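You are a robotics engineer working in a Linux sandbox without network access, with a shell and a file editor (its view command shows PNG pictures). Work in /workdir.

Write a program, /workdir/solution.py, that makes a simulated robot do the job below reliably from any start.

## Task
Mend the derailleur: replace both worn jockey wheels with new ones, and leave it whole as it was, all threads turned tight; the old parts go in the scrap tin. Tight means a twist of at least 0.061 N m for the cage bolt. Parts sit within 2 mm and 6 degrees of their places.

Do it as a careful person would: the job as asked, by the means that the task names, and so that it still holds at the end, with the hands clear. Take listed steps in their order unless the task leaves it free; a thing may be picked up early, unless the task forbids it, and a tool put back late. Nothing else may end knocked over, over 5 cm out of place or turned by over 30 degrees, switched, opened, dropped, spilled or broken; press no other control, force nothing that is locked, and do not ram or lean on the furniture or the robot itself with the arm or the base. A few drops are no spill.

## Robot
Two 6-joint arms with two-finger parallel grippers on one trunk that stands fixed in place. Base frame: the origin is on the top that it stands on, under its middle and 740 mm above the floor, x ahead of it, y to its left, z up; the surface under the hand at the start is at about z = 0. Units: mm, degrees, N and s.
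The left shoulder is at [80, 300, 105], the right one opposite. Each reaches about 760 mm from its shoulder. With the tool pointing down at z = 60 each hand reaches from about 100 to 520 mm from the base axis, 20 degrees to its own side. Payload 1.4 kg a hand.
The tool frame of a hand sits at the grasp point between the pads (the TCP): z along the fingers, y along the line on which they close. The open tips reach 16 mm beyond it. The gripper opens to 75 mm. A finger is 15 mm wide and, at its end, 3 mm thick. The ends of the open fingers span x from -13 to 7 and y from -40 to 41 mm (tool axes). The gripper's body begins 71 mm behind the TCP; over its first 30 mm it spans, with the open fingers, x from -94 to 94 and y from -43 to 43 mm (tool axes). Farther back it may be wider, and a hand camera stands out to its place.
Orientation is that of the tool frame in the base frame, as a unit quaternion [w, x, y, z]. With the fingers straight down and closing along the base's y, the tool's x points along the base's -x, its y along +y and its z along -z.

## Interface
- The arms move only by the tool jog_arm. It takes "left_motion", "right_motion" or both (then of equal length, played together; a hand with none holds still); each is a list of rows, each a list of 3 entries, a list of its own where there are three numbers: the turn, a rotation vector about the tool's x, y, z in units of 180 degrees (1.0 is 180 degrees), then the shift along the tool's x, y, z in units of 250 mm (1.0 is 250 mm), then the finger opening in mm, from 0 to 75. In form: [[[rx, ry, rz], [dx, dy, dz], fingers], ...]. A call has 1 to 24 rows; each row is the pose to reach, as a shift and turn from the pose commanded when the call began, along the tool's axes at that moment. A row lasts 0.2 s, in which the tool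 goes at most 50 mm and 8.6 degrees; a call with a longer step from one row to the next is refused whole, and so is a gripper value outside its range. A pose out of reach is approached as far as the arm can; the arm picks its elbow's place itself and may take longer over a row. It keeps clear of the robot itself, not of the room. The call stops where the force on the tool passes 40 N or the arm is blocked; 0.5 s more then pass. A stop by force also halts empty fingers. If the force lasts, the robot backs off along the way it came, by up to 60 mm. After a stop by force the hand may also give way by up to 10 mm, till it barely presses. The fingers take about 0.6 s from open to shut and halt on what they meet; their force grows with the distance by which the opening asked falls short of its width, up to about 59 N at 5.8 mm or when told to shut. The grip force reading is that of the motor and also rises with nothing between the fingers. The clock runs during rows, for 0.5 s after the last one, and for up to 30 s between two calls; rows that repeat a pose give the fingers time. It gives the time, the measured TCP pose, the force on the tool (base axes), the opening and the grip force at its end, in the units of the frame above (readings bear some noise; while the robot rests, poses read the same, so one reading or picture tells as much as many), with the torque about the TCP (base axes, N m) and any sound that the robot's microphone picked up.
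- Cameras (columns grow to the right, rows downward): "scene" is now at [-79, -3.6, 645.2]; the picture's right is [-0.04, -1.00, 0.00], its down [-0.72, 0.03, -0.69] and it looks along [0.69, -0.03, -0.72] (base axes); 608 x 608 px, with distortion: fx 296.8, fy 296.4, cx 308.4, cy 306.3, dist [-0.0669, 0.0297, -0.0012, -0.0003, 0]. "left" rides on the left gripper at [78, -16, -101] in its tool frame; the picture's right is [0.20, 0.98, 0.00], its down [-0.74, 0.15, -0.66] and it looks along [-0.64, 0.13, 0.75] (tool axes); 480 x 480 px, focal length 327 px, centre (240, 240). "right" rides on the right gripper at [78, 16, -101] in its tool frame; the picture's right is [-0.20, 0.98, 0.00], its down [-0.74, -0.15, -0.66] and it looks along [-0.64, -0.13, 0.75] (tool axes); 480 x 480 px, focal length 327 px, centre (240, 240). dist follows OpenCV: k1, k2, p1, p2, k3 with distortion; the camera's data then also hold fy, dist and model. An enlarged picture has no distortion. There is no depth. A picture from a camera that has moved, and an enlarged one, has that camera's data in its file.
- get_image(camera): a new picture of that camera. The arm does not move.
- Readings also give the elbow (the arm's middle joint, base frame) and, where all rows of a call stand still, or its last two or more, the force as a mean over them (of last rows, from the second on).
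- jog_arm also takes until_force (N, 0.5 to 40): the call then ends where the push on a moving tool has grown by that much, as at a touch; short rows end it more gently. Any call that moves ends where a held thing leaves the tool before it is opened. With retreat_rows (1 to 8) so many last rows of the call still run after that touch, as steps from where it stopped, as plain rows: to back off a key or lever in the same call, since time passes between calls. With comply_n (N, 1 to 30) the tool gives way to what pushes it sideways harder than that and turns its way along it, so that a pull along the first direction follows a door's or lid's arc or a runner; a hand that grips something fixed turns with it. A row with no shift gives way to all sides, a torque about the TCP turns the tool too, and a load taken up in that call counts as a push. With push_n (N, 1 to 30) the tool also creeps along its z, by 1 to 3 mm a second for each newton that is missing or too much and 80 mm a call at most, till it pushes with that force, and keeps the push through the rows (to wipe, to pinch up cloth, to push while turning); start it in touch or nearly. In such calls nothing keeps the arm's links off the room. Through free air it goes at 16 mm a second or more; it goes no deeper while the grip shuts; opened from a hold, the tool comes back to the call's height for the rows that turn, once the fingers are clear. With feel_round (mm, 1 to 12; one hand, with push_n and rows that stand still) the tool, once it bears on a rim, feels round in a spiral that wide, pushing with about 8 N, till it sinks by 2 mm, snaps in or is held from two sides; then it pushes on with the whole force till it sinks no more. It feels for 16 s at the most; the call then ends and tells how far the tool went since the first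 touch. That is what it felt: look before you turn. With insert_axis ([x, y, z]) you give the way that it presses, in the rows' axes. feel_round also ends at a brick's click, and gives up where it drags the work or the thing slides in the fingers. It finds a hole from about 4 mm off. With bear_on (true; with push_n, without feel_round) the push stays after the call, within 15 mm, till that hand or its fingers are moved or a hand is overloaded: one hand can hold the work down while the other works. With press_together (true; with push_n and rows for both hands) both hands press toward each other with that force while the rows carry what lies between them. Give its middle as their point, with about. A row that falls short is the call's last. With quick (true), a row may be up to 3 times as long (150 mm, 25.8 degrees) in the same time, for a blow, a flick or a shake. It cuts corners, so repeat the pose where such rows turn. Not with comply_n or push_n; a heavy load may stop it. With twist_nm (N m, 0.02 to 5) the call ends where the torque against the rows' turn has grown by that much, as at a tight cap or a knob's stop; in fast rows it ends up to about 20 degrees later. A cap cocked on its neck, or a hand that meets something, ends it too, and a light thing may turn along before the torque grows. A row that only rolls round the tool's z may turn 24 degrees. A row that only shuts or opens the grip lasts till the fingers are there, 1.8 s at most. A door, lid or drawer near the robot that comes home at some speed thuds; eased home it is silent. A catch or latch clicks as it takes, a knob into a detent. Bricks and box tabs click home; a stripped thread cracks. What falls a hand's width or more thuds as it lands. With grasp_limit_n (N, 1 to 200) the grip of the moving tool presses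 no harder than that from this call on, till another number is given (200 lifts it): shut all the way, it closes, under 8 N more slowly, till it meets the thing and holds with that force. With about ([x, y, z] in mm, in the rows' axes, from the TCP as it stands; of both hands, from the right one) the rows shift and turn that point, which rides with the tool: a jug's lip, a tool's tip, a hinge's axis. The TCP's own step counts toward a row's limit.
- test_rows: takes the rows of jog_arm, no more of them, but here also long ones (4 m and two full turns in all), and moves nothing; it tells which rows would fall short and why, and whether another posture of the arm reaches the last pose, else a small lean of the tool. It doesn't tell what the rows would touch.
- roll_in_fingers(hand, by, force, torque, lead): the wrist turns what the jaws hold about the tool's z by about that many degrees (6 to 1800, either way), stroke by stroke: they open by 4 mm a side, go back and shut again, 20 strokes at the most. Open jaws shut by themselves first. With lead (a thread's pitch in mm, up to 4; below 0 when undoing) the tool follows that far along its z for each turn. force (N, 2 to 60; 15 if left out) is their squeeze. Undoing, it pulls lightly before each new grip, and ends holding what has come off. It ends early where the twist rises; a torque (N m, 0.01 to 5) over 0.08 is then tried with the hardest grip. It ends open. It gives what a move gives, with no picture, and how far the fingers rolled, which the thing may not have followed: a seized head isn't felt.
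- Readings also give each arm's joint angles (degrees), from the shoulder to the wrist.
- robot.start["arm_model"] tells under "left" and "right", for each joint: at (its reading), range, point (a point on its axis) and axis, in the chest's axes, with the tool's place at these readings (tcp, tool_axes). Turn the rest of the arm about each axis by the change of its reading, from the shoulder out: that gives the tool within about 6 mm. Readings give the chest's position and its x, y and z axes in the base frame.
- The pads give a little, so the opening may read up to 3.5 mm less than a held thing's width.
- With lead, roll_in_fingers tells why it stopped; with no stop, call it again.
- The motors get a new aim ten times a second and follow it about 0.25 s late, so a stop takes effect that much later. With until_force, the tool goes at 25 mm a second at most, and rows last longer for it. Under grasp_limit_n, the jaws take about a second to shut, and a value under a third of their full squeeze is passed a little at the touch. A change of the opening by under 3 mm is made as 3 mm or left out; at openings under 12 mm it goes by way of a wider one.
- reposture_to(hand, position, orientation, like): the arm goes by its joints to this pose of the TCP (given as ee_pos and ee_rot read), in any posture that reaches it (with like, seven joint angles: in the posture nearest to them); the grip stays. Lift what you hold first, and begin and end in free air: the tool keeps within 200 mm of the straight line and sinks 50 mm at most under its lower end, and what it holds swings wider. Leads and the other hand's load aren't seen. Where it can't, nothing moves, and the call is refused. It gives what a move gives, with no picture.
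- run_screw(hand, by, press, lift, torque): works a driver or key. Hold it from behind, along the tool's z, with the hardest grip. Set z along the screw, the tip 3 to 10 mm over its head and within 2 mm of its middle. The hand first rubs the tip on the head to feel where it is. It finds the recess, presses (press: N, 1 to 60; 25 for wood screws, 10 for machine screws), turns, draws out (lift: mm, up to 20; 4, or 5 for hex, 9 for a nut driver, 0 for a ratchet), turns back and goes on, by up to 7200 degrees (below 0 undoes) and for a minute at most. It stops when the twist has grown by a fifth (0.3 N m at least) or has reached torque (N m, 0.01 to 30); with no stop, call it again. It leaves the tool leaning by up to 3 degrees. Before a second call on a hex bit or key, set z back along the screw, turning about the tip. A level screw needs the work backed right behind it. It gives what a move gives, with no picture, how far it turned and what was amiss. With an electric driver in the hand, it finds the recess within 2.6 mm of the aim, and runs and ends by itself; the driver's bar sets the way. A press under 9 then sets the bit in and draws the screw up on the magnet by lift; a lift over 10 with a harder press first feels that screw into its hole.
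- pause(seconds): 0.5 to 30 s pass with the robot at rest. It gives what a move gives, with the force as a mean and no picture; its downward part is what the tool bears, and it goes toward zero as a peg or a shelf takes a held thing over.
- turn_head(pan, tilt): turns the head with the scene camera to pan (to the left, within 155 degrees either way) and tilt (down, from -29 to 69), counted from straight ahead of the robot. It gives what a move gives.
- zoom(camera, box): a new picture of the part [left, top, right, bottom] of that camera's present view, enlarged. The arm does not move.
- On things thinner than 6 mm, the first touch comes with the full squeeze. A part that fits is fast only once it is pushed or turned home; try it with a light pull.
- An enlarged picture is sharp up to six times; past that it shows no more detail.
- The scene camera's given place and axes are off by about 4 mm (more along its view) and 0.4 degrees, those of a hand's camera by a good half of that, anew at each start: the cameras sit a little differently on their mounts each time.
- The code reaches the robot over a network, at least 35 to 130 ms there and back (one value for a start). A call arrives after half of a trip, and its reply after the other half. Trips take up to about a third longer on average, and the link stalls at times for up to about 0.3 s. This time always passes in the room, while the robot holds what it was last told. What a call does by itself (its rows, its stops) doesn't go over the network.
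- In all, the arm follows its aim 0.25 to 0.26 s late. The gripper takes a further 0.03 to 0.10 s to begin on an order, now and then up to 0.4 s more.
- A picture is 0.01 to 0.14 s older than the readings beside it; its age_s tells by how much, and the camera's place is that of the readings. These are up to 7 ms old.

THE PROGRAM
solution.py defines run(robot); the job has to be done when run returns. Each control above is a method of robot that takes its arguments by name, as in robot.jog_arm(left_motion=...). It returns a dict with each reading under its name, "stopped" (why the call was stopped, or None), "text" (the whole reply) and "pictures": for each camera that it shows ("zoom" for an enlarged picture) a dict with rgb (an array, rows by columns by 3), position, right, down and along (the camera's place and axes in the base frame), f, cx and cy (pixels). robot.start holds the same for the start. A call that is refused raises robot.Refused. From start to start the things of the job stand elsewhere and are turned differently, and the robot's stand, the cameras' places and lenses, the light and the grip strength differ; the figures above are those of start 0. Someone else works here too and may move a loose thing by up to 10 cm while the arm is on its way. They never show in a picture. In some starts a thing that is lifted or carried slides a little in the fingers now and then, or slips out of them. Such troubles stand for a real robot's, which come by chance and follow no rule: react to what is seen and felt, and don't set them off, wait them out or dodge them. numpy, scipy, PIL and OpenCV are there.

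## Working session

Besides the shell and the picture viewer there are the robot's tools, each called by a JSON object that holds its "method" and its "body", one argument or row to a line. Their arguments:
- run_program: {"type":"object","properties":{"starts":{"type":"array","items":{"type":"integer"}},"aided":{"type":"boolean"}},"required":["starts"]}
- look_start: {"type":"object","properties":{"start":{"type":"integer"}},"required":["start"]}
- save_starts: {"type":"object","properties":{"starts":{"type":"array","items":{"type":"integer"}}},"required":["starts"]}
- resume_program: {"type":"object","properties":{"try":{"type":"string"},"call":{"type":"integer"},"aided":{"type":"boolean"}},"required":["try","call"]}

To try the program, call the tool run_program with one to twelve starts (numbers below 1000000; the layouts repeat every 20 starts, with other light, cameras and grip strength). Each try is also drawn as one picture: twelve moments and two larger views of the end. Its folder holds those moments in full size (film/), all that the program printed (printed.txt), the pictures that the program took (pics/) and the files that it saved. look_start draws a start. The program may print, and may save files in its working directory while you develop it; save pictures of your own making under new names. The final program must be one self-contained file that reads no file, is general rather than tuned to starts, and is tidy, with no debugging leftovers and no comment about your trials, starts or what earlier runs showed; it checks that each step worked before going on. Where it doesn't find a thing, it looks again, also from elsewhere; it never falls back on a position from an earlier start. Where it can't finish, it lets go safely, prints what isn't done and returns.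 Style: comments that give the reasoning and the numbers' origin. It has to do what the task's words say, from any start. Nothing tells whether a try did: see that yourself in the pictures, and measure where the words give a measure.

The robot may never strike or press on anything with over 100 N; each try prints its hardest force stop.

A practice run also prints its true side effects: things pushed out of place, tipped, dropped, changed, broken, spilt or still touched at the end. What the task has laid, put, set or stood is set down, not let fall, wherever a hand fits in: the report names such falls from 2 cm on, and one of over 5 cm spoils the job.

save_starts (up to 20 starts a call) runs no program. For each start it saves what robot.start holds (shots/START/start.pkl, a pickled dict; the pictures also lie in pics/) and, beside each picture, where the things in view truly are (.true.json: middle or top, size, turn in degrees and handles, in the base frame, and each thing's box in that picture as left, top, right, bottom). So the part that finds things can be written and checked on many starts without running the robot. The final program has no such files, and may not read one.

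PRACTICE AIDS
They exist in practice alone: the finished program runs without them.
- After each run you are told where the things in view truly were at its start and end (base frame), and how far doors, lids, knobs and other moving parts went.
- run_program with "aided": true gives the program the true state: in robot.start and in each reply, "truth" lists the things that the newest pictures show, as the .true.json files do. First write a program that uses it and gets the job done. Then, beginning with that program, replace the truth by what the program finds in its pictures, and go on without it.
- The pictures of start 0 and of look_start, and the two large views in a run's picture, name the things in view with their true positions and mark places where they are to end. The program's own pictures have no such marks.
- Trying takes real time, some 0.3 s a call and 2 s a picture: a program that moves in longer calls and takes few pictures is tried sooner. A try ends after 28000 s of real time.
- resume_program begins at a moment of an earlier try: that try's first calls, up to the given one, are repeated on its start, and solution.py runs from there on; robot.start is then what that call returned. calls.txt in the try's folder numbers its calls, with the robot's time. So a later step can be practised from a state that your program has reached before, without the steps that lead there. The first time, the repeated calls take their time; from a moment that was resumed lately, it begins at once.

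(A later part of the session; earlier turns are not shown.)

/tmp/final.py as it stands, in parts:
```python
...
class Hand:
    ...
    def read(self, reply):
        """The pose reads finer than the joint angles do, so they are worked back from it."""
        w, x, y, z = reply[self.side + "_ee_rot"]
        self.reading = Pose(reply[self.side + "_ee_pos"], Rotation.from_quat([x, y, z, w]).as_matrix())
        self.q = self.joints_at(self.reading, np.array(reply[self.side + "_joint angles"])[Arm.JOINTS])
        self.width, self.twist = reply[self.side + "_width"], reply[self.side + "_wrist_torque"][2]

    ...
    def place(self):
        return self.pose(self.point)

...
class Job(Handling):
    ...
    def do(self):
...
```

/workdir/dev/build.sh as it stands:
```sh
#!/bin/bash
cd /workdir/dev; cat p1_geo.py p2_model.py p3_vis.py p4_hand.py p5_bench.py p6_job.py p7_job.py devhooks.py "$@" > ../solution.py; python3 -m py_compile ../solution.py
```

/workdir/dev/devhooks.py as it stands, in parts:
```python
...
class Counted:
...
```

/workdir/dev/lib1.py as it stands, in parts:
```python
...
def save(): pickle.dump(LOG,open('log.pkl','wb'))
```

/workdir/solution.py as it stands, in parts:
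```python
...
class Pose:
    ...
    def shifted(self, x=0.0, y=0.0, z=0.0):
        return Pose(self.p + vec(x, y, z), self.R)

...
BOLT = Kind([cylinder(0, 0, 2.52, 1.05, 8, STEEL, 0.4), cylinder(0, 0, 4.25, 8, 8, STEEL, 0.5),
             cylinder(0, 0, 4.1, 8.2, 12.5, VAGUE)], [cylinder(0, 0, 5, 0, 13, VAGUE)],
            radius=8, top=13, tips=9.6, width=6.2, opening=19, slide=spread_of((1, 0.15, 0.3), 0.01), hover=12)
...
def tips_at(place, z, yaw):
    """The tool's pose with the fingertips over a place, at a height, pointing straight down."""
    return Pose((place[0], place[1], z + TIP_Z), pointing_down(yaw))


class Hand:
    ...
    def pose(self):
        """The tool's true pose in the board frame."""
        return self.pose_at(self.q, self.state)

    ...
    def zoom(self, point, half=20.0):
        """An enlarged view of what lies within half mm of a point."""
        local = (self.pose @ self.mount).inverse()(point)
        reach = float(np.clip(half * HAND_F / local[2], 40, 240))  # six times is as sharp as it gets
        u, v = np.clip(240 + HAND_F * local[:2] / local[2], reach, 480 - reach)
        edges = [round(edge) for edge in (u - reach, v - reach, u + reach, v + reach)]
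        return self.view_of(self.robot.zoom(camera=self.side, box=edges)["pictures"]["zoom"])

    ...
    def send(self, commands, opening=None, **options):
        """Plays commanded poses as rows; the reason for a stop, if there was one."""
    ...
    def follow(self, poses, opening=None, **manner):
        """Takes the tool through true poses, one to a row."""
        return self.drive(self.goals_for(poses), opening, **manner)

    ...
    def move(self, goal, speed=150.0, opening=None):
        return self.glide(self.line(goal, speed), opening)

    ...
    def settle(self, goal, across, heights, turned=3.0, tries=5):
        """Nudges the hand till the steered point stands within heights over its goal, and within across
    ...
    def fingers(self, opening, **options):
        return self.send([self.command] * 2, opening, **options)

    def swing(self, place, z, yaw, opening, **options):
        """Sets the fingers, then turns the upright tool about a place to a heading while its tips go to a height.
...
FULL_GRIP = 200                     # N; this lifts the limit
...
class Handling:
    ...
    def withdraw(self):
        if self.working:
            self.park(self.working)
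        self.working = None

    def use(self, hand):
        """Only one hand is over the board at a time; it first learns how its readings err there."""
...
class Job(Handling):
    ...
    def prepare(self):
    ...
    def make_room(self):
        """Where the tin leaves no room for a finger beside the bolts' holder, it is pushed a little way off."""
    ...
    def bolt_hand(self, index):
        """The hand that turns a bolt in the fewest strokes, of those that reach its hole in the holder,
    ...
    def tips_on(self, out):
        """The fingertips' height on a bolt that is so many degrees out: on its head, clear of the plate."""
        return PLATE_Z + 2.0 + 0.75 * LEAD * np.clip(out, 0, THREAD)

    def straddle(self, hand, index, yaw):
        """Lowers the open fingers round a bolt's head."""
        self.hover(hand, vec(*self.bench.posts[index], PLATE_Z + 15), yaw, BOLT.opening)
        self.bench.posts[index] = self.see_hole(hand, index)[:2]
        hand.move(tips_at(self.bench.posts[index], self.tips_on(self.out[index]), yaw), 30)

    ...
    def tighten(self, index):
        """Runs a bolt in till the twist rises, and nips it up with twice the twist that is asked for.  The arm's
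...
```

View /workdir/runs/040_start134/film.png

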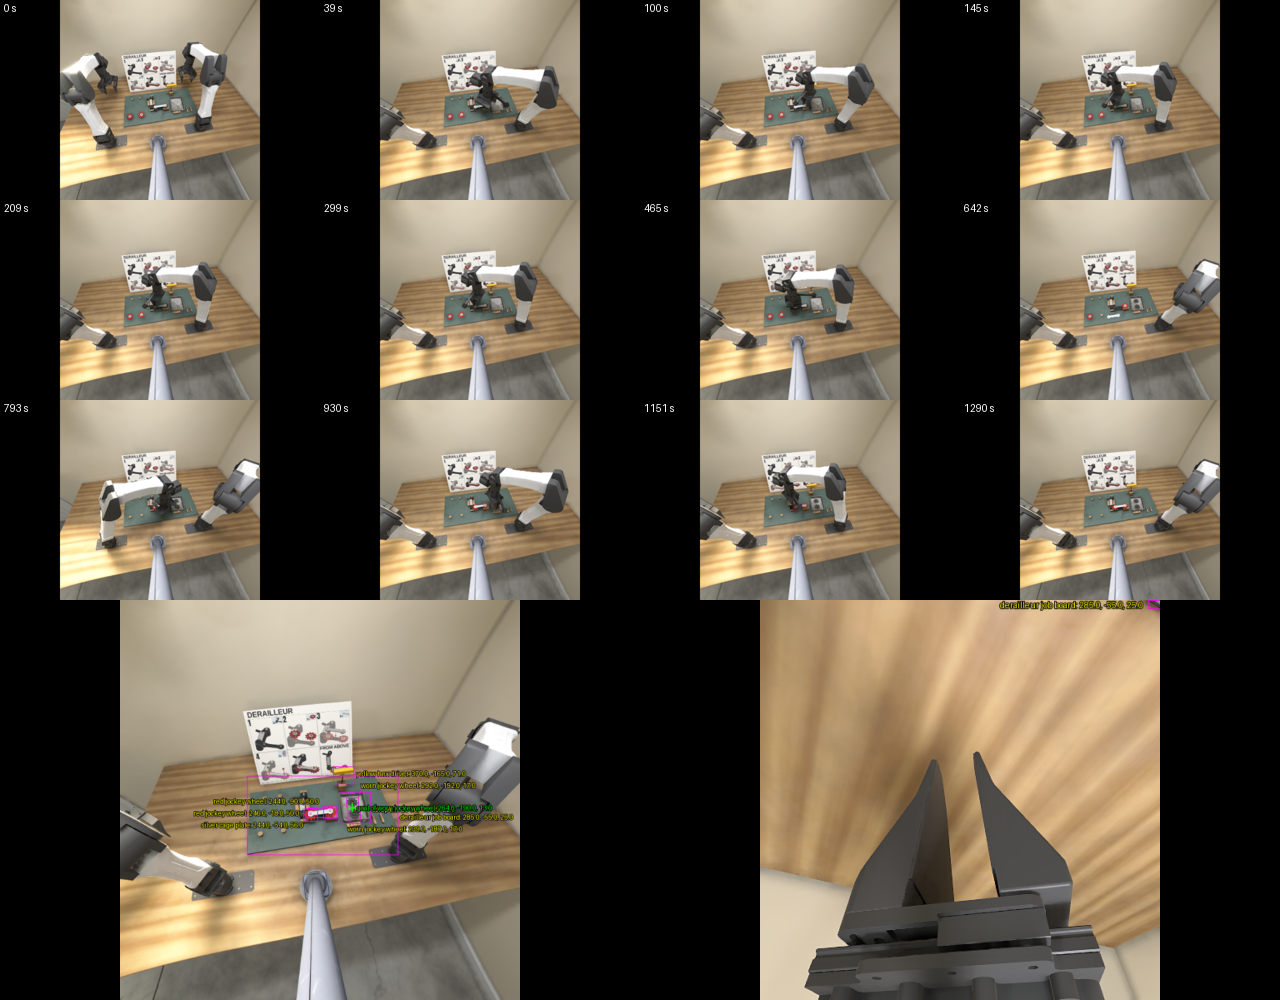

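```bash
cd /workdir/runs/040_start134; python3 - <<'E'
from PIL import Image
import glob
fs=sorted(glob.glob('pics/*_zoom.png'))[-6:]+sorted(glob.glob('pics/*_right.png'))[-2:]
print(fs)
W=Image.new('RGB',(4*400,2*400))
for i,f in enumerate(fs):
    W.paste(Image.open(f).convert('RGB').resize((400,400)),((i%4)*400,(i//4)*400))
W.save('/tmp/m134.png')
im=Image.open('film/11_1290s.png'); print(im.size)
E
```

```text
['pics/647_zoom.png', 'pics/678_zoom.png', 'pics/683_zoom.png', 'pics/694_zoom.png', 'pics/705_zoom.png', 'pics/712_zoom.png', 'pics/704_right.png', 'pics/711_right.png']
(640, 400)
```

View /tmp/m134.png

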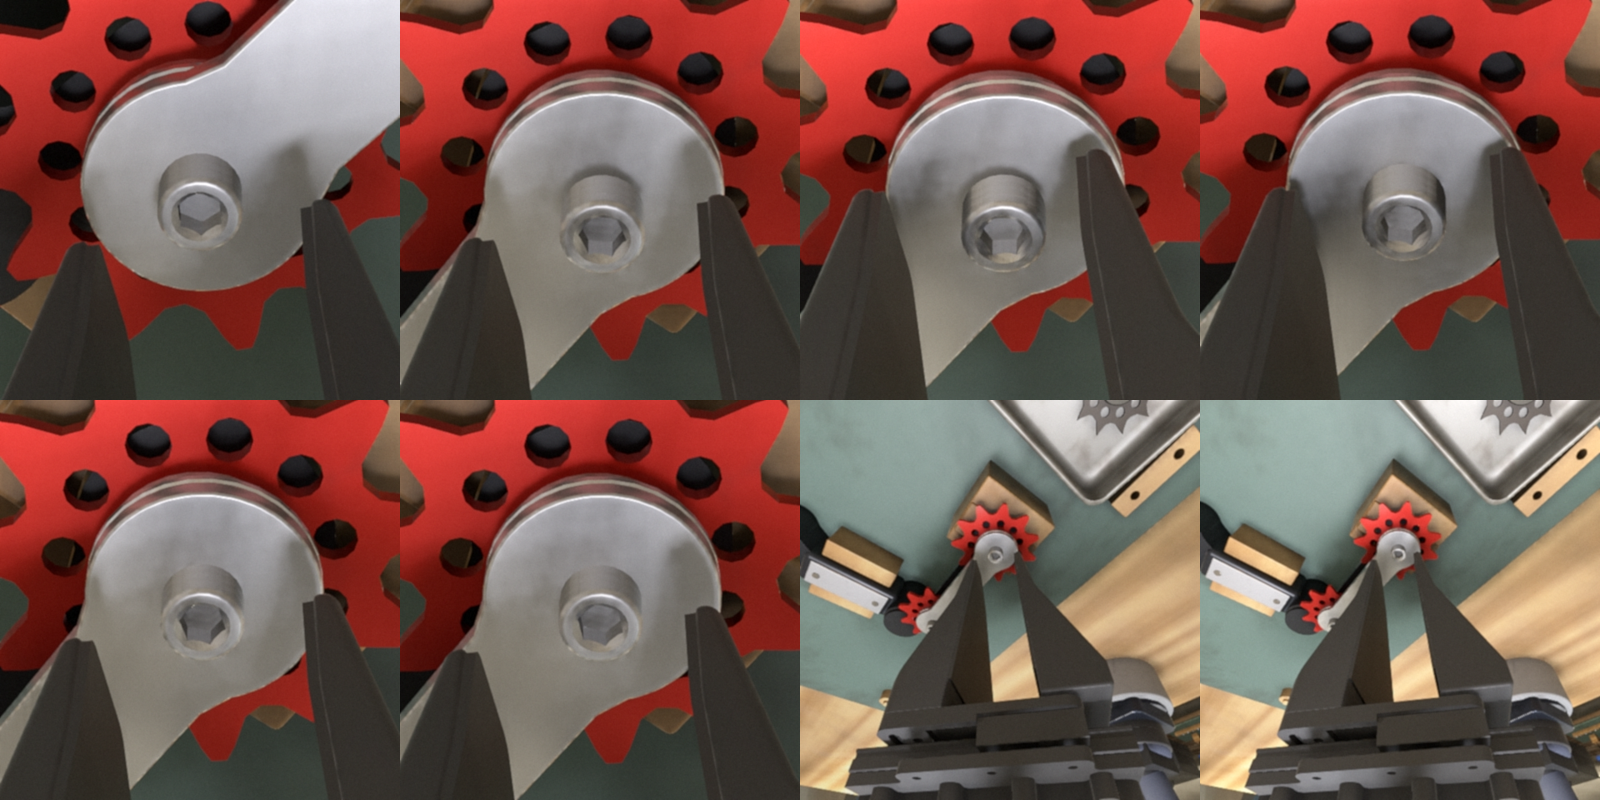

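```bash
cd /workdir/dev; cat devhooks.py full.py; grep -l "twist" e*.py; for f in e19.py e20.py e21.py; do echo "== $f"; cat $f; done; ls ../runs | awk -F_ '{print $1}' | uniq -c | tail -22
```

```text
# ---- development hooks ----
import pickle, time as _time
np.set_printoptions(precision=2, suppress=True, linewidth=200)
LOOKS = []
VERBOSE = 0
def say(*a):
    with open('dev.txt', 'a') as f: print(*a, file=f)
def draw(view, fits, name):
    im = cv2.resize(view.rgb, None, fx=2, fy=2, interpolation=cv2.INTER_CUBIC)
    for fit in fits:
        if hasattr(fit, 'pixels'):
            for u, g in zip(fit.pixels, fit.agree):
                cv2.circle(im, tuple(int(v) for v in np.round((u * 2 + .5) * 16)), 22, (0, 255, 0) if g else (255, 0, 255), -1, cv2.LINE_AA, 4)
    cv2.imwrite(name, im[..., ::-1], [cv2.IMWRITE_JPEG_QUALITY, 90])
def note_look(hand, view, fit, guess, chi):
    n = len(LOOKS); tip = hand.mount.inverse()(vec(0, 0, TIP_Z))
    LOOKS.append(dict(rgb=cv2.imencode('.jpg', view.rgb, [cv2.IMWRITE_JPEG_QUALITY, 97])[1], side=hand.side, f=view.f, centre=view.centre, p=view.camera.p, R=view.camera.R, mp=hand.mount.p, mR=hand.mount.R, width=hand.width, q=hand.q, t=hand.reply['time'], info=fit.information, n=fit.agreeing, share=fit.share, heading=hand.heading.copy(), bp=hand.bench.board.p, bR=hand.bench.board.R))
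    if VERBOSE > 0 or chi < 0 or chi > 20: say('  look', n, hand.side, 't', hand.reply['time'], 'fit', fit.agreeing, round(fit.share, 2), 'tip', fit.pose(tip), 'surprise', fit.pose(tip) - guess(tip), 'yaw %.1f tilt %.1f' % (hand.pose.yaw, hand.pose.tilt), 'chi %.0f' % chi)
    if chi < 0 or chi > 20: draw(view, [fit], 'look%03d.jpg' % n)
def note_settle(hand, miss, change, urge):
    if VERBOSE > 1: say('    settle', -miss, 'change', change, 'urge', urge.max())
def show(hand, tag=''):
    r = hand.reply
    say(tag, hand.side[0], 't', r['time'], 'tip', hand.pose(vec(0, 0, TIP_Z)), 'yaw %.1f tilt %.1f' % (hand.pose.yaw, hand.pose.tilt), 'w', hand.width, 'grip', r[hand.side + '_gripper_force'], 'F', hand.force, 'T', r[hand.side + '_wrist_torque'], r['stopped'] or '', extra(r))
def extra(r):
    return ' | '.join(l for l in r['text'].split('\n') if not l.startswith(('left_', 'right_', 'time', 'chest', 'head', 'left joints', 'right joints')))
def truth(robot, *names, cam='scene', box=None):
    r = robot.get_image(camera=cam) if box is None else robot.zoom(camera=cam, box=box)
    for o in r.get('truth', []):
        if 'centre' in o and any(n in o['name'] for n in names): say('   truth', o['name'], o['centre'], o['yaw'], o['tilt'])
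SENDS = []
def note_send(hand, batch, options, reply):
    CALLS[1] = reply['time']; q0 = hand.q.copy(); c0 = hand.command_q(); cs = []; c = c0
    for b in batch: c = hand.joints_at(b, c); cs.append(c)
    hand.read(reply)
    SENDS.append(dict(side=hand.side, q0=q0, c0=c0, cs=np.array(cs), q1=hand.q.copy(), t=reply['time'], opt=options, w=hand.width, F=hand.force, T=reply[hand.side + '_wrist_torque'], stopped=reply['stopped']))
def save():
    pickle.dump(SENDS, open('sends.pkl', 'wb'))
    pickle.dump(LOOKS, open('looks.pkl', 'wb'))

CALLS = [0, 0]
class Counted:
    def __init__(self, robot): self._r = robot; self.start = robot.start; self.Refused = robot.Refused
    def __getattr__(self, name):
        f = getattr(self._r, name)
        def g(**k):
            r = f(**k); CALLS[0] += 1
            if 'truth' in r: self.truth = r['truth']
            return r
        return g
def checkpoint(name, robot, obj):
    class P(pickle.Pickler):
        def persistent_id(self, o):
            if o is robot: return 'robot'
            if isinstance(o, type) and globals().get(o.__name__) is o and o.__module__ == Pose.__module__: return o.__name__
            for k in ('NEW', 'WORN', 'PLATE', 'BOLT'):
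                if o is globals()[k]: return k
    with open('ck_%s.pkl' % name, 'wb') as f: P(f).dump((CALLS[0], obj))
    say('CHECKPOINT', name, 'call', CALLS[0])
def restore(path, robot):
    class U(pickle.Unpickler):
        def persistent_load(self, i): return robot if i == 'robot' else globals()[i]
    CALLS[0], obj = U(open(path, 'rb')).load()
    return obj
FITS = []
def note_fit(name, view, fit, guess=None):
    n = len(FITS)
    FITS.append(dict(name=name, rgb=cv2.imencode('.jpg', view.rgb, [cv2.IMWRITE_JPEG_QUALITY, 97])[1], f=view.f, centre=view.centre, cp=view.camera.p, cR=view.camera.R, hidden=np.packbits(view.hidden), ratio=view.mat_ratio, p=fit.pose.p, R=fit.pose.R, gp=guess and guess.p, gR=guess and guess.R))
    d = guess.step_to(fit.pose) if guess else np.zeros(6)
    say('  fit', n, name, fit.agreeing, round(fit.share, 2), fit.pose.p, 'yaw %.1f tilt %.1f' % (fit.pose.yaw, fit.pose.tilt), 'moved', d[:3], np.degrees(d[3:]))
    draw(view, [fit], 'fit%03d.jpg' % n)
def check(job, hand, part):
    r = job.robot.get_image(camera=hand.side); b = job.bench.board.p
    key = {id(NEW): 'red', id(WORN): 'worn', id(PLATE): 'plate', id(BOLT): 'bolt'}[id(part.kind)]
    say('DONE', part.name, part.pose.p, 't', hand.reply['time'], 'calls', CALLS[0], [(o['centre'], o['yaw'], o['tilt']) for o in r.get('truth', []) if 'centre' in o and key in o['name']])
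_save0 = save
def save():
    _save0(); pickle.dump(FITS, open('fits.pkl', 'wb'))

def snapshot(job):
    r = job.robot.zoom(camera='scene', box=[150, 200, 470, 520])
    say('   snapshot', [(o['name'], o.get('centre'), o.get('yaw'), o.get('tilt')) for o in r.get('truth', [])])
    if job.working: job.robot.get_image(camera=job.working.side)
def run(robot):
    robot = Counted(robot)
    try: Job(robot).do()
    finally: save()
e19.py
e20.py
== e19.py
def run(robot):
    robot = Counted(robot)
    try:
        job = restore('/workdir/runs/029_start12/ck_14.pkl', robot)
        hand = job.turn_bolt(0, -1, 230); hand2, low, high = job.bolt_hand(0); place = job.bench.posts[0]
        def yaw():
            r = robot.zoom(camera='right', box=[180, 240, 300, 360])
            return [(o['centre'][2], o['yaw']) for o in r.get('truth', []) if 'bolt' in o['name'] and o['centre'][1] < -120]
        for stroke in range(4):
            hand.swing(place, (60, 60), (low, high), BOLT.opening); hand.look()
            hand.settle(tips_at(place, 60, high), 1.5, (-0.9, 0.9), 8)
            hand.fingers(0); say('stroke', stroke, hand.place, hand.twist, hand.width, yaw())
            ys = np.linspace(high, low, 10)
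            for a, b in zip(ys[:-1], ys[1:]):
                hand.follow([tips_at(place, 60, y) for y in np.linspace(a, b, 4)[1:]], 0, rest=False); t0 = hand.twist
                ts = []
                for k in range(2):
                    hand.send([hand.command] * 3); ts.append(hand.twist)
                say('  yaw %.0f' % hand.pose.yaw, t0, ts, 'roll lag %.2f' % (hand.command_q()[ROLL] - hand.q[ROLL]), hand.width, yaw())
    finally: save()
== e20.py
def run(robot):
    robot = Counted(robot)
    try:
        job = restore('/workdir/runs/029_start12/ck_14.pkl', robot)
        hand, low, high = job.bolt_hand(0); place = job.bench.posts[0]
        def yaw():
            r = robot.zoom(camera='right', box=[180, 240, 300, 360])
            return [(o['centre'][2], o['yaw']) for o in r.get('truth', []) if 'bolt' in o['name'] and o['centre'][1] < -120]
        job.hover(hand, vec(*place, PLATE_Z + 15), high, BOLT.opening)
        place = job.see_hole(hand, 0)[:2]
        hand.move(tips_at(place, 61, high), 30)
        send0 = hand.send
        for stroke in range(10):
            hand.settle(tips_at(place, 60.5, high), 1.5, (-0.9, 0.9), 8)
            hand.send = lambda c, o=None, **k: send0(c, o, twist_nm=0.08, **k)
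            try: hand.swing(place, (60.5, 60.5), (high, low), 0)
            except Trouble as e: say(e)
            hand.send = send0
            show(hand, 'stroke %d' % stroke); say(hand.reply['stopped'], yaw())
            hand.swing(place, (60.5, 60.5), (hand.pose.yaw, high), BOLT.opening)
            if stroke % 3 == 0: hand.look(); place = job.see_hole(hand, 0)[:2]
    finally: save()
== e21.py
def run(robot):
    robot = Counted(robot)
    try:
        job = restore('/workdir/runs/033_start42/ck_8.pkl', robot); B = job.bench
        part = B.new[0]; seats = lambda: [Seat(level(B.posts[0], WHEEL_Z), 10)]
        cost, hand, seat, yaw, yaw_there = job.choose(part, seats())
        job.use(hand); job.hover(hand, vec(*seat.pose.p[:2], POST_TOP + 14), yaw_there, NEW.opening); job.see_post(hand, 0)
        seat = seats()[0]; job.take(hand, part, yaw)
        job.hover(hand, seat.pose.p + up(16), yaw_there); job.see_load(hand)
        rim = seat.pose.p + up(10); over = lambda aim, rise=0.0: hand.at(rim + np.r_[aim, rise], yaw_there)
        def snap(tag):
            view = hand.zoom(hand.place + up(2), 34); tool = hand.pose; axes = block_diag(tool.R, tool.R)
            fit = find_part(view, NEW.shape, tool @ hand.grip, axes @ spread_of((2, 0.6, 1.5), (3, 8, 4)) @ axes.T)
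            note_fit(tag, view, fit, tool @ hand.grip)
            view = hand.zoom(hand.place + up(4), 9); note_fit('bore', view, Fit(fit.pose))
        aims = [(0, 0), (3.5, 0), (0, 3.5), (-3.5, 0), (0, -3.5), (0, 0), (-1, -1), (1, -1), (-1, 1), (1, 1), (0, 0), (-2, 0), (0, -2), (0, 0)]
        for aim in aims:
            hand.move(over((0, 0), 2.5), 25); hand.settle(over((0, 0)), 1.0, (1, 4), 0.6); hand.look()
            hand.settle(over(aim), 0.5, (1, 4), 3, 3); before = hand.place - rim
            snap('before')
            hand.dip(rim[2] - 6.4)
            say('hop', aim, 'from', before, 'to', hand.place - rim, 'F', hand.force)
            snap('landed')
            if rim[2] - hand.place[2] < 3.3:
                hand.dip(hand.place[2] - 10); say('   deeper', hand.place - rim, 'F', hand.force); snap('deeper')
            hand.dip(rim[2] + 2.5, rest=True)
            hand.move(over((0, 0), 6), 40); hand.look(); job.see_load(hand)
        for aim in ring(0, 0, 1.8, 5):
            hand.move(over((0, 0), 2.5), 25); hand.settle(over((0, 0)), 1.0, (1, 4), 0.6); hand.look()
            hand.settle(over(aim), 0.5, (1, 4), 3, 3); hand.dip(rim[2] - 3)
            say('feel', aim, hand.place - rim)
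            hand.send([hand.command] * 4, push_n=8, feel_round=5); hand.forget_command(); show(hand, 'felt %s' % (hand.place - rim)); snap('felt')
            hand.move(hand.pose.shifted(z=rim[2] + 6 - hand.place[2]), 20); hand.move(over((0, 0), 6), 40); hand.look(); job.see_load(hand)
    finally: save()
      1 019
      1 020
      1 021
      3 022
      1 023
      1 024
      1 025
      1 026
      1 027
      1 028
      4 029
      1 030
      1 031
      8 032
      8 033
      1 034
     12 035
      8 036
      8 037
      2 038
     10 039
     10 040
```

```bash
cd /workdir/dev; cp ../solution.py /workdir/dev/final_039.py; cat > e23.py <<'E'
def run(robot):
    robot = Counted(robot)
    try:
        job = Job(robot); job.prepare(); job.make_room(); B = job.bench
        def yaw(hand, index):
            r = robot.zoom(camera=hand.side, box=[180, 240, 300, 360]); p = B.board(np.r_[B.posts[index], 57])
            return [(o['centre'][2], o['yaw']) for o in r.get('truth', []) if 'bolt' in o['name'] and 'centre' in o and abs(o['centre'][1] - p[1]) < 20]
        def breakaway(index, tag):
            hand, low, high = job.bolt_hand(index); job.use(hand)
            job.straddle(hand, index, low); place, z = B.posts[index], job.tips_on(0)
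            ys = low + np.arange(0, 41, 4.0); rows = []
            for opening in (BOLT.opening, 0):
                hand.swing(place, z, low - 5, BOLT.opening); hand.swing(place, z, low, BOLT.opening)
                hand.settle(tips_at(place, z, low), 1.5, (-0.9, 0.9), 8)
                hand.fingers(opening, grasp_limit_n=FULL_GRIP); ts, bs = [], []
                if opening == 0: bs.append(yaw(hand, index))
                for a, b in zip(ys, ys[1:]):
                    hand.follow([tips_at(place, z, y) for y in np.linspace(a, b, 3)[1:]], rest=False); t = [hand.twist]
                    for k in range(3):
                        hand.send([hand.command]); t.append(hand.twist)
                    ts.append(np.mean(t))
                    if opening == 0: bs.append(yaw(hand, index))
                rows.append(np.array(ts))
            hand.fingers(BOLT.opening); hand.move(hand.pose.shifted(z=12), 40)
            print(tag, 'bolt', index, 'undo twist (mN m)', np.round(-1000 * (rows[1] - rows[0].mean())).astype(int), 'bolt yaw', [b[0][1] if b else None for b in bs])
            job.out[index] = 40
        for index in (0, 1):
            breakaway(index, 'as it came')
            for k in range(2):
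                job.tighten(index); breakaway(index, 'after mine')
            job.tighten(index)
        job.withdraw()
    finally: save()
E
./build.sh e23.py
```

```text
(no output)
```

{"method": "run_program", "body": {
  "starts": [139,136],
  "aided": true
}}

```text
start 139: the program ran to its end; ended at 1059 s after 957 calls; force stops 0; side effects: none; picture: runs/041_start139/film.png
truly, at the start (base frame, mm): red jockey wheel middle [265.0, 140.0, 25.0], turned -90.0 degrees; red jockey wheel middle [265.0, 225.0, 25.0], turned -90.0 degrees; silver cage plate middle [295.0, -5.0, 56.0], turned -90.0 degrees; worn jockey wheel middle [295.0, 31.0, 50.0], turned -90.0 degrees; worn jockey wheel middle [295.0, -41.0, 50.0], turned -90.0 degrees; scrap tin top [380.0, -220.0, 13.0], turned -90.0 degrees; scrap tin middle [380.0, -220.0, 22.0], turned -90.0 degrees; yellow hex driver middle [420.0, -115.0, 71.0], turned -90.0 degrees; long-cage derailleur middle [349.0, 20.0, 32.0], turned -90.0 degrees; derailleur job board middle [335.0, -5.0, 25.0], turned -90.0 degrees; derailleur leaflet middle [606.0, -5.0, 133.0], turned -91.0 degrees
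truly, at the end (base frame, mm): red jockey wheel middle [265.0, 140.0, 25.0], turned -90.0 degrees; red jockey wheel middle [265.0, 225.0, 25.0], turned -90.0 degrees; silver cage plate middle [295.0, -4.0, 56.0], turned -91.0 degrees; cage bolt middle [295.0, 32.0, 57.0], turned -122.0 degrees; cage bolt middle [294.0, -40.0, 57.0], turned -138.0 degrees; worn jockey wheel middle [295.0, 32.0, 50.0], turned -91.0 degrees; worn jockey wheel middle [294.0, -40.0, 50.0], turned -90.0 degrees; scrap tin top [380.0, -220.0, 13.0], turned -90.0 degrees; scrap tin middle [380.0, -220.0, 22.0], turned -90.0 degrees; yellow hex driver middle [420.0, -115.0, 71.0], turned -90.0 degrees; long-cage derailleur middle [349.0, 20.0, 32.0], turned -91.0 degrees
as it came bolt 0 undo twist (mN m) [ 47  37  24   4 -11  22  34  27 -13  37] bolt yaw [-90.0, -86.0, -82.0, -77.0, -73.0, -68.0, -64.0, -60.0, -55.0, -50.0, -46.0]
The right cage bolt stands up to 0.155 N m.
after mine bolt 0 undo twist (mN m) [100 100 112  82  87  64  70  49  59  52] bolt yaw [-139.0, -136.0, -132.0, -128.0, -123.0, -119.0, -115.0, -110.0, -106.0, -101.0, -97.0]
The right cage bolt stands up to 0.190 N m.
after mine bolt 0 undo twist (mN m) [114  94 106 106 109  66  66  71  86  79] bolt yaw [-140.0, -137.0, -134.0, -129.0, -125.0, -121.0, -116.0, -112.0, -107.0, -102.0, -97.0]
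The right cage bolt stands up to 0.177 N m.
as it came bolt 1 undo twist (mN m) [22 20 50 30 30  5 25 15  8 35] bolt yaw [-91.0, -87.0, -83.0, -79.0, -75.0, -71.0, -67.0, -63.0, -59.0, -54.0, -50.0]
The left cage bolt stands up to 0.142 N m.
after mine bolt 1 undo twist (mN m) [44 62 72 84 49 47 42 72 24 44] bolt yaw [-122.0, -121.0, -119.0, -115.0, -111.0, -107.0, -103.0, -99.0, -95.0, -91.0, -87.0]
The left cage bolt stands up to 0.172 N m.
after mine bolt 1 undo twist (mN m) [102 105 120 102  92  90  92  70  67  42] bolt yaw [-134.0, -131.0, -127.0, -122.0, -118.0, -114.0, -109.0, -104.0, -99.0, -94.0, -89.0]
The left cage bolt stands up to 0.117 N m.

start 136: the program ran to its end; ended at 1248 s after 1025 calls; force stops 0; side effects: none; picture: runs/041_start136/film.png
truly, at the start (base frame, mm): red jockey wheel middle [265.0, 190.0, 25.0], turned -90.0 degrees; red jockey wheel middle [265.0, 275.0, 25.0], turned -90.0 degrees; silver cage plate middle [295.0, 45.0, 56.0], turned -90.0 degrees; worn jockey wheel middle [295.0, 81.0, 50.0], turned -90.0 degrees; worn jockey wheel middle [295.0, 9.0, 50.0], turned -90.0 degrees; scrap tin top [380.0, -170.0, 13.0], turned -90.0 degrees; scrap tin middle [380.0, -170.0, 22.0], turned -90.0 degrees; long-cage derailleur middle [349.0, 70.0, 32.0], turned -90.0 degrees; yellow hex driver middle [420.0, -65.0, 71.0], turned -90.0 degrees; derailleur job board middle [335.0, 45.0, 25.0], turned -90.0 degrees; derailleur leaflet middle [586.0, 52.0, 133.0], turned -91.0 degrees
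truly, at the end (base frame, mm): red jockey wheel middle [265.0, 190.0, 25.0], turned -90.0 degrees; red jockey wheel middle [265.0, 275.0, 25.0], turned -90.0 degrees; silver cage plate middle [295.0, 46.0, 56.0], turned -91.0 degrees; cage bolt middle [295.0, 82.0, 57.0], turned -129.0 degrees; worn jockey wheel middle [295.0, 82.0, 50.0], turned -92.0 degrees; worn jockey wheel middle [294.0, 10.0, 50.0], turned -90.0 degrees; scrap tin top [380.0, -170.0, 13.0], turned -90.0 degrees; scrap tin middle [380.0, -170.0, 22.0], turned -90.0 degrees; long-cage derailleur middle [349.0, 70.0, 32.0], turned -91.0 degrees
as it came bolt 0 undo twist (mN m) [56 17 32 56 22 19 26 19 24 34] bolt yaw [-90.0, -86.0, -82.0, -78.0, -74.0, -70.0, -65.0, -61.0, -57.0, -52.0, -48.0]
The right cage bolt stands up to 0.105 N m.
after mine bolt 0 undo twist (mN m) [-31  77  77  72  49  64  37  49  54  67] bolt yaw [-121.0, -121.0, -120.0, -118.0, -115.0, -111.0, -107.0, -103.0, -99.0, -94.0, -90.0]
The right cage bolt stands up to 0.122 N m.
after mine bolt 0 undo twist (mN m) [98 76 53 73 58 60 68 50 33 45] bolt yaw [-128.0, -126.0, -124.0, -121.0, -117.0, -112.0, -108.0, -104.0, -100.0, -95.0, -91.0]
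The right cage bolt stands up to 0.128 N m.
as it came bolt 1 undo twist (mN m) [-26  14  49  46  44  21  28  36  46  29] bolt yaw [-91.0, -93.0, -93.0, -91.0, -88.0, -84.0, -80.0, -76.0, -72.0, -68.0, -64.0]
The left cage bolt stands up to 0.127 N m.
after mine bolt 1 undo twist (mN m) [ 70  87  52  42  45  15   2 -50 -53  10] bolt yaw [-124.0, -123.0, -122.0, -121.0, -121.0, -121.0, -121.0, -121.0, -122.0, -122.0, -122.0]
The left cage bolt stands up to 0.142 N m.
after mine bolt 1 undo twist (mN m) [ 67  80  55  55  12   2 -28 -73 -15  37] bolt yaw [-127.0, -125.0, -125.0, -124.0, -124.0, -124.0, -124.0, -124.0, -125.0, -125.0, -124.0]
The left cage bolt stands up to 0.100 N m.
```

```bash
cd /workdir/dev; python3 - <<'E'
s=open('e23.py').read()
s=s.replace("job = Job(robot); job.prepare(); job.make_room(); B = job.bench","job = Job(robot); B = job.bench; job.do()")
s=s[:s.index("        for index in (0, 1):\n            breakaway")]+"""        for index in (0, 1):
            breakaway(index, 'after the job')
        job.withdraw()
    finally: save()
"""
s=s.replace("np.arange(0, 41, 4.0)","np.arange(0, 97, 6.0)")
open('e24.py','w').write(s)
E
./build.sh e24.py
```

```text
(no output)
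```

{"method": "run_program", "body": {
  "starts": [139,136,130,129],
  "aided": true
}}

```text
start 139: the program ran to its end; ended at 1526 s after 1024 calls; force stops 0; side effects: none; picture: runs/042_start139/film.png
truly, at the start (base frame, mm): red jockey wheel middle [265.0, 140.0, 25.0], turned -90.0 degrees; red jockey wheel middle [265.0, 225.0, 25.0], turned -90.0 degrees; silver cage plate middle [295.0, -5.0, 56.0], turned -90.0 degrees; worn jockey wheel middle [295.0, 31.0, 50.0], turned -90.0 degrees; worn jockey wheel middle [295.0, -41.0, 50.0], turned -90.0 degrees; scrap tin top [380.0, -220.0, 13.0], turned -90.0 degrees; scrap tin middle [380.0, -220.0, 22.0], turned -90.0 degrees; yellow hex driver middle [420.0, -115.0, 71.0], turned -90.0 degrees; long-cage derailleur middle [349.0, 20.0, 32.0], turned -90.0 degrees; derailleur job board middle [335.0, -5.0, 25.0], turned -90.0 degrees; derailleur leaflet middle [606.0, -5.0, 133.0], turned -91.0 degrees
truly, at the end (base frame, mm): red jockey wheel middle [296.0, -42.0, 50.0], turned -110.0 degrees; red jockey wheel middle [295.0, 30.0, 50.0], turned 176.0 degrees; silver cage plate middle [295.0, -6.0, 56.0], turned -90.0 degrees; cage bolt middle [295.0, 30.0, 57.0], turned 75.0 degrees; cage bolt middle [296.0, -42.0, 57.0], turned -32.0 degrees; worn jockey wheel middle [405.0, -219.0, 17.0], turned -161.0 degrees; worn jockey wheel middle [354.0, -219.0, 17.0], turned -136.0 degrees; scrap tin top [380.0, -220.0, 13.0], turned -90.0 degrees; scrap tin middle [380.0, -220.0, 22.0], turned -90.0 degrees; yellow hex driver middle [420.0, -115.0, 71.0], turned -90.0 degrees; long-cage derailleur middle [348.0, 20.0, 32.0], turned -89.0 degrees
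The left cage bolt stands up to 0.115 N m.
The right cage bolt stands up to 0.180 N m.
Both jockey wheels are replaced and both bolts are tight.
after the job bolt 0 undo twist (mN m) [53 66 66 61 78 86 61 96 71 66 63 51 43 63 38 46] bolt yaw [-51.0, -50.0, -50.0, -49.0, -47.0, -46.0, -44.0, -43.0, -41.0, -39.0, -37.0, -36.0, -35.0, -35.0, -34.0, -33.0, -33.0]
after the job bolt 1 undo twist (mN m) [55 60 65 35 42 40 40 25 17 15 30  2 25 17 12 32] bolt yaw [-23.0, -18.0, -12.0, -6.0, 0.0, 7.0, 13.0, 19.0, 25.0, 31.0, 38.0, 44.0, 50.0, 56.0, 63.0, 69.0, 75.0]

start 136: the program ran to its end; ended at 1657 s after 1043 calls; force stops 0; side effects: none; picture: runs/042_start136/film.png
truly, at the start (base frame, mm): red jockey wheel middle [265.0, 190.0, 25.0], turned -90.0 degrees; red jockey wheel middle [265.0, 275.0, 25.0], turned -90.0 degrees; silver cage plate middle [295.0, 45.0, 56.0], turned -90.0 degrees; worn jockey wheel middle [295.0, 81.0, 50.0], turned -90.0 degrees; worn jockey wheel middle [295.0, 9.0, 50.0], turned -90.0 degrees; scrap tin top [380.0, -170.0, 13.0], turned -90.0 degrees; scrap tin middle [380.0, -170.0, 22.0], turned -90.0 degrees; long-cage derailleur middle [349.0, 70.0, 32.0], turned -90.0 degrees; yellow hex driver middle [420.0, -65.0, 71.0], turned -90.0 degrees; derailleur job board middle [335.0, 45.0, 25.0], turned -90.0 degrees; derailleur leaflet middle [586.0, 52.0, 133.0], turned -91.0 degrees
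truly, at the end (base frame, mm): red jockey wheel middle [296.0, 9.0, 50.0], turned -103.0 degrees; red jockey wheel middle [295.0, 80.0, 50.0], turned 171.0 degrees; silver cage plate middle [295.0, 44.0, 56.0], turned -89.0 degrees; cage bolt middle [295.0, 80.0, 57.0], turned 51.0 degrees; worn jockey wheel middle [405.0, -169.0, 17.0], turned 167.0 degrees; worn jockey wheel middle [354.0, -169.0, 17.0], turned -138.0 degrees; scrap tin top [380.0, -170.0, 13.0], turned -90.0 degrees; scrap tin middle [380.0, -170.0, 22.0], turned -90.0 degrees; long-cage derailleur middle [348.0, 70.0, 32.0], turned -89.0 degrees
The left cage bolt stands up to 0.132 N m.
The right cage bolt stands up to 0.118 N m.
Both jockey wheels are replaced and both bolts are tight.
after the job bolt 0 undo twist (mN m) [ 20  -8 -25 -48  42  65  92  42  62  37  37  47  30  27  32  20] bolt yaw [-39.0, -39.0, -39.0, -39.0, -39.0, -38.0, -36.0, -30.0, -24.0, -18.0, -12.0, -5.0, 1.0, 8.0, 14.0, 20.0, 27.0]
after the job bolt 1 undo twist (mN m) [ 57  64  37 -18 -51  14  77  79  69  62  54  37  22  24  19  22] bolt yaw [-8.0, -6.0, -6.0, -5.0, -6.0, -7.0, -7.0, -4.0, 0.0, 6.0, 12.0, 19.0, 26.0, 32.0, 38.0, 45.0, 51.0]

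start 130: the program ran to its end; ended at 1556 s after 1032 calls; force stops 0; side effects: none; picture: runs/042_start130/film.png
truly, at the start (base frame, mm): red jockey wheel middle [265.0, 140.0, 25.0], turned -90.0 degrees; red jockey wheel middle [265.0, 225.0, 25.0], turned -90.0 degrees; silver cage plate middle [295.0, -5.0, 56.0], turned -90.0 degrees; worn jockey wheel middle [295.0, 31.0, 50.0], turned -90.0 degrees; worn jockey wheel middle [295.0, -41.0, 50.0], turned -90.0 degrees; scrap tin top [380.0, -220.0, 13.0], turned -90.0 degrees; scrap tin middle [380.0, -220.0, 22.0], turned -90.0 degrees; yellow hex driver middle [420.0, -115.0, 71.0], turned -90.0 degrees; long-cage derailleur middle [349.0, 20.0, 32.0], turned -90.0 degrees; derailleur job board middle [335.0, -5.0, 25.0], turned -90.0 degrees; derailleur leaflet middle [613.0, -35.0, 133.0], turned -89.0 degrees
truly, at the end (base frame, mm): red jockey wheel middle [295.0, -42.0, 50.0], turned -97.0 degrees; red jockey wheel middle [295.0, 30.0, 50.0], turned 177.0 degrees; silver cage plate middle [295.0, -6.0, 56.0], turned -89.0 degrees; cage bolt middle [294.0, 30.0, 57.0], turned 90.0 degrees; cage bolt middle [295.0, -42.0, 57.0], turned 84.0 degrees; worn jockey wheel middle [407.0, -218.0, 17.0], turned -142.0 degrees; worn jockey wheel middle [355.0, -219.0, 17.0], turned -133.0 degrees; scrap tin top [380.0, -220.0, 13.0], turned -90.0 degrees; scrap tin middle [380.0, -220.0, 22.0], turned -90.0 degrees; yellow hex driver middle [420.0, -115.0, 71.0], turned -90.0 degrees; long-cage derailleur middle [348.0, 20.0, 32.0], turned -89.0 degrees
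The left cage bolt stands up to 0.090 N m.
The right cage bolt stands up to 0.135 N m.
Both jockey wheels are replaced and both bolts are tight.
after the job bolt 0 undo twist (mN m) [-20  72  97  87  62  80  65  50  47  12  37  22  10   5  27  27] bolt yaw [-4.0, -4.0, -2.0, 1.0, 7.0, 13.0, 19.0, 26.0, 32.0, 39.0, 45.0, 52.0, 58.0, 64.0, 71.0, 77.0, 83.0]
after the job bolt 1 undo twist (mN m) [61 71 66 36 34 26 26  9 31 34 11  9 34 21 11  6] bolt yaw [-20.0, -14.0, -8.0, -1.0, 16.0, 23.0, 30.0, 36.0, 42.0, 48.0, 54.0, 60.0, 66.0, 72.0, 78.0, 84.0, 90.0]

start 129: the program ran to its end; ended at 1591 s after 1034 calls; force stops 0; side effects: none; picture: runs/042_start129/film.png
truly, at the start (base frame, mm): red jockey wheel middle [265.0, 190.0, 25.0], turned -90.0 degrees; red jockey wheel middle [265.0, 275.0, 25.0], turned -90.0 degrees; silver cage plate middle [295.0, 45.0, 56.0], turned -90.0 degrees; worn jockey wheel middle [295.0, 81.0, 50.0], turned -90.0 degrees; worn jockey wheel middle [295.0, 9.0, 50.0], turned -90.0 degrees; scrap tin top [380.0, -170.0, 13.0], turned -90.0 degrees; scrap tin middle [380.0, -170.0, 22.0], turned -90.0 degrees; long-cage derailleur middle [349.0, 70.0, 32.0], turned -90.0 degrees; yellow hex driver middle [420.0, -65.0, 71.0], turned -90.0 degrees; derailleur job board middle [335.0, 45.0, 25.0], turned -90.0 degrees; derailleur leaflet middle [603.0, 80.0, 133.0], turned -93.0 degrees
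truly, at the end (base frame, mm): red jockey wheel middle [296.0, 8.0, 50.0], turned -105.0 degrees; red jockey wheel middle [295.0, 80.0, 50.0], turned 170.0 degrees; silver cage plate middle [296.0, 44.0, 56.0], turned -89.0 degrees; cage bolt middle [295.0, 80.0, 57.0], turned 52.0 degrees; worn jockey wheel middle [402.0, -169.0, 17.0], turned 118.0 degrees; worn jockey wheel middle [354.0, -170.0, 17.0], turned -137.0 degrees; scrap tin top [380.0, -170.0, 13.0], turned -90.0 degrees; scrap tin middle [380.0, -170.0, 22.0], turned -90.0 degrees; long-cage derailleur middle [348.0, 70.0, 32.0], turned -89.0 degrees
The left cage bolt stands up to 0.153 N m.
The right cage bolt stands up to 0.095 N m.
Both jockey wheels are replaced and both bolts are tight.
after the job bolt 0 undo twist (mN m) [77 69 77 49 37 34 12  2  2 14 -1  2 19 27 24 22] bolt yaw [-22.0, -17.0, -11.0, -4.0, 2.0, 9.0, 16.0, 31.0, 37.0, 44.0, 50.0, 56.0, 63.0, 69.0, 75.0, 81.0, 87.0]
after the job bolt 1 undo twist (mN m) [ 84  61  31 -26 -44  56  86  86  69  61  69  44  36  26  21  31] bolt yaw [-9.0, -8.0, -7.0, -7.0, -7.0, -7.0, -7.0, -4.0, 2.0, 8.0, 13.0, 20.0, 26.0, 33.0, 39.0, 46.0, 52.0]
```

```bash
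cd /workdir/dev; cat > e25.py <<'E'
def run(robot):
    robot = Counted(robot)
    try:
        job = Job(robot); job.prepare(); job.make_room(); B = job.bench
        def yaw(hand, index):
            r = robot.zoom(camera=hand.side, box=[180, 240, 300, 360]); p = B.board(np.r_[B.posts[index], 57])
            y = [o['yaw'] for o in r.get('truth', []) if 'bolt' in o['name'] and 'centre' in o and abs(o['centre'][1] - p[1]) < 20]
            return int(y[0]) if y else None
        def stroke(index, way, span, tag, dz=0.0):
            hand, low, high = job.bolt_hand(index); job.use(hand); mid = (low + high) / 2
            ys = mid + way * np.arange(-span / 2, span / 2 + 1, 8.0); rows = []
            job.straddle(hand, index, ys[0]); place, z = B.posts[index], job.tips_on(0) + dz
            for opening in (BOLT.opening, 0):
                hand.swing(place, z, ys[0] - 5 * way, BOLT.opening); hand.swing(place, z, ys[0], BOLT.opening)
                hand.settle(tips_at(place, z, ys[0]), 1.0, (-0.5, 0.5), 8)
                hand.fingers(opening, grasp_limit_n=FULL_GRIP); ts, bs = [], []
                if opening == 0: bs.append(yaw(hand, index))
                for a, b in zip(ys, ys[1:]):
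                    hand.follow([tips_at(place, z, y) for y in np.linspace(a, b, 3)[1:]], rest=False); t = [hand.twist]
                    for k in range(3 if opening == 0 else 0):
                        hand.send([hand.command]); t.append(hand.twist)
                    ts.append(np.mean(t))
                    if opening == 0: bs.append(yaw(hand, index))
                rows.append(np.array(ts))
            w, g, zz = hand.width, hand.reply[hand.side + '_gripper_force'], hand.place[2]
            hand.fingers(BOLT.opening); hand.move(hand.pose.shifted(z=12), 40)
            print(tag, index, 'w', w, 'g', g, 'z %.1f' % zz, 'fric %.0f' % (1000 * rows[0].mean()), 'from', bs[0], list(zip(bs[1:], [int(v) for v in -way * 1000 * (rows[1] - rows[0].mean())])))
        for index in (0, 1):
            stroke(index, 1, 64, 'out')
            for dz in (0, -1):
                stroke(index, -1, 128, 'in', dz); stroke(index, 1, 112, 'out', dz)
        job.withdraw()
    finally: save()
E
./build.sh e25.py
```

```text
(no output)
```

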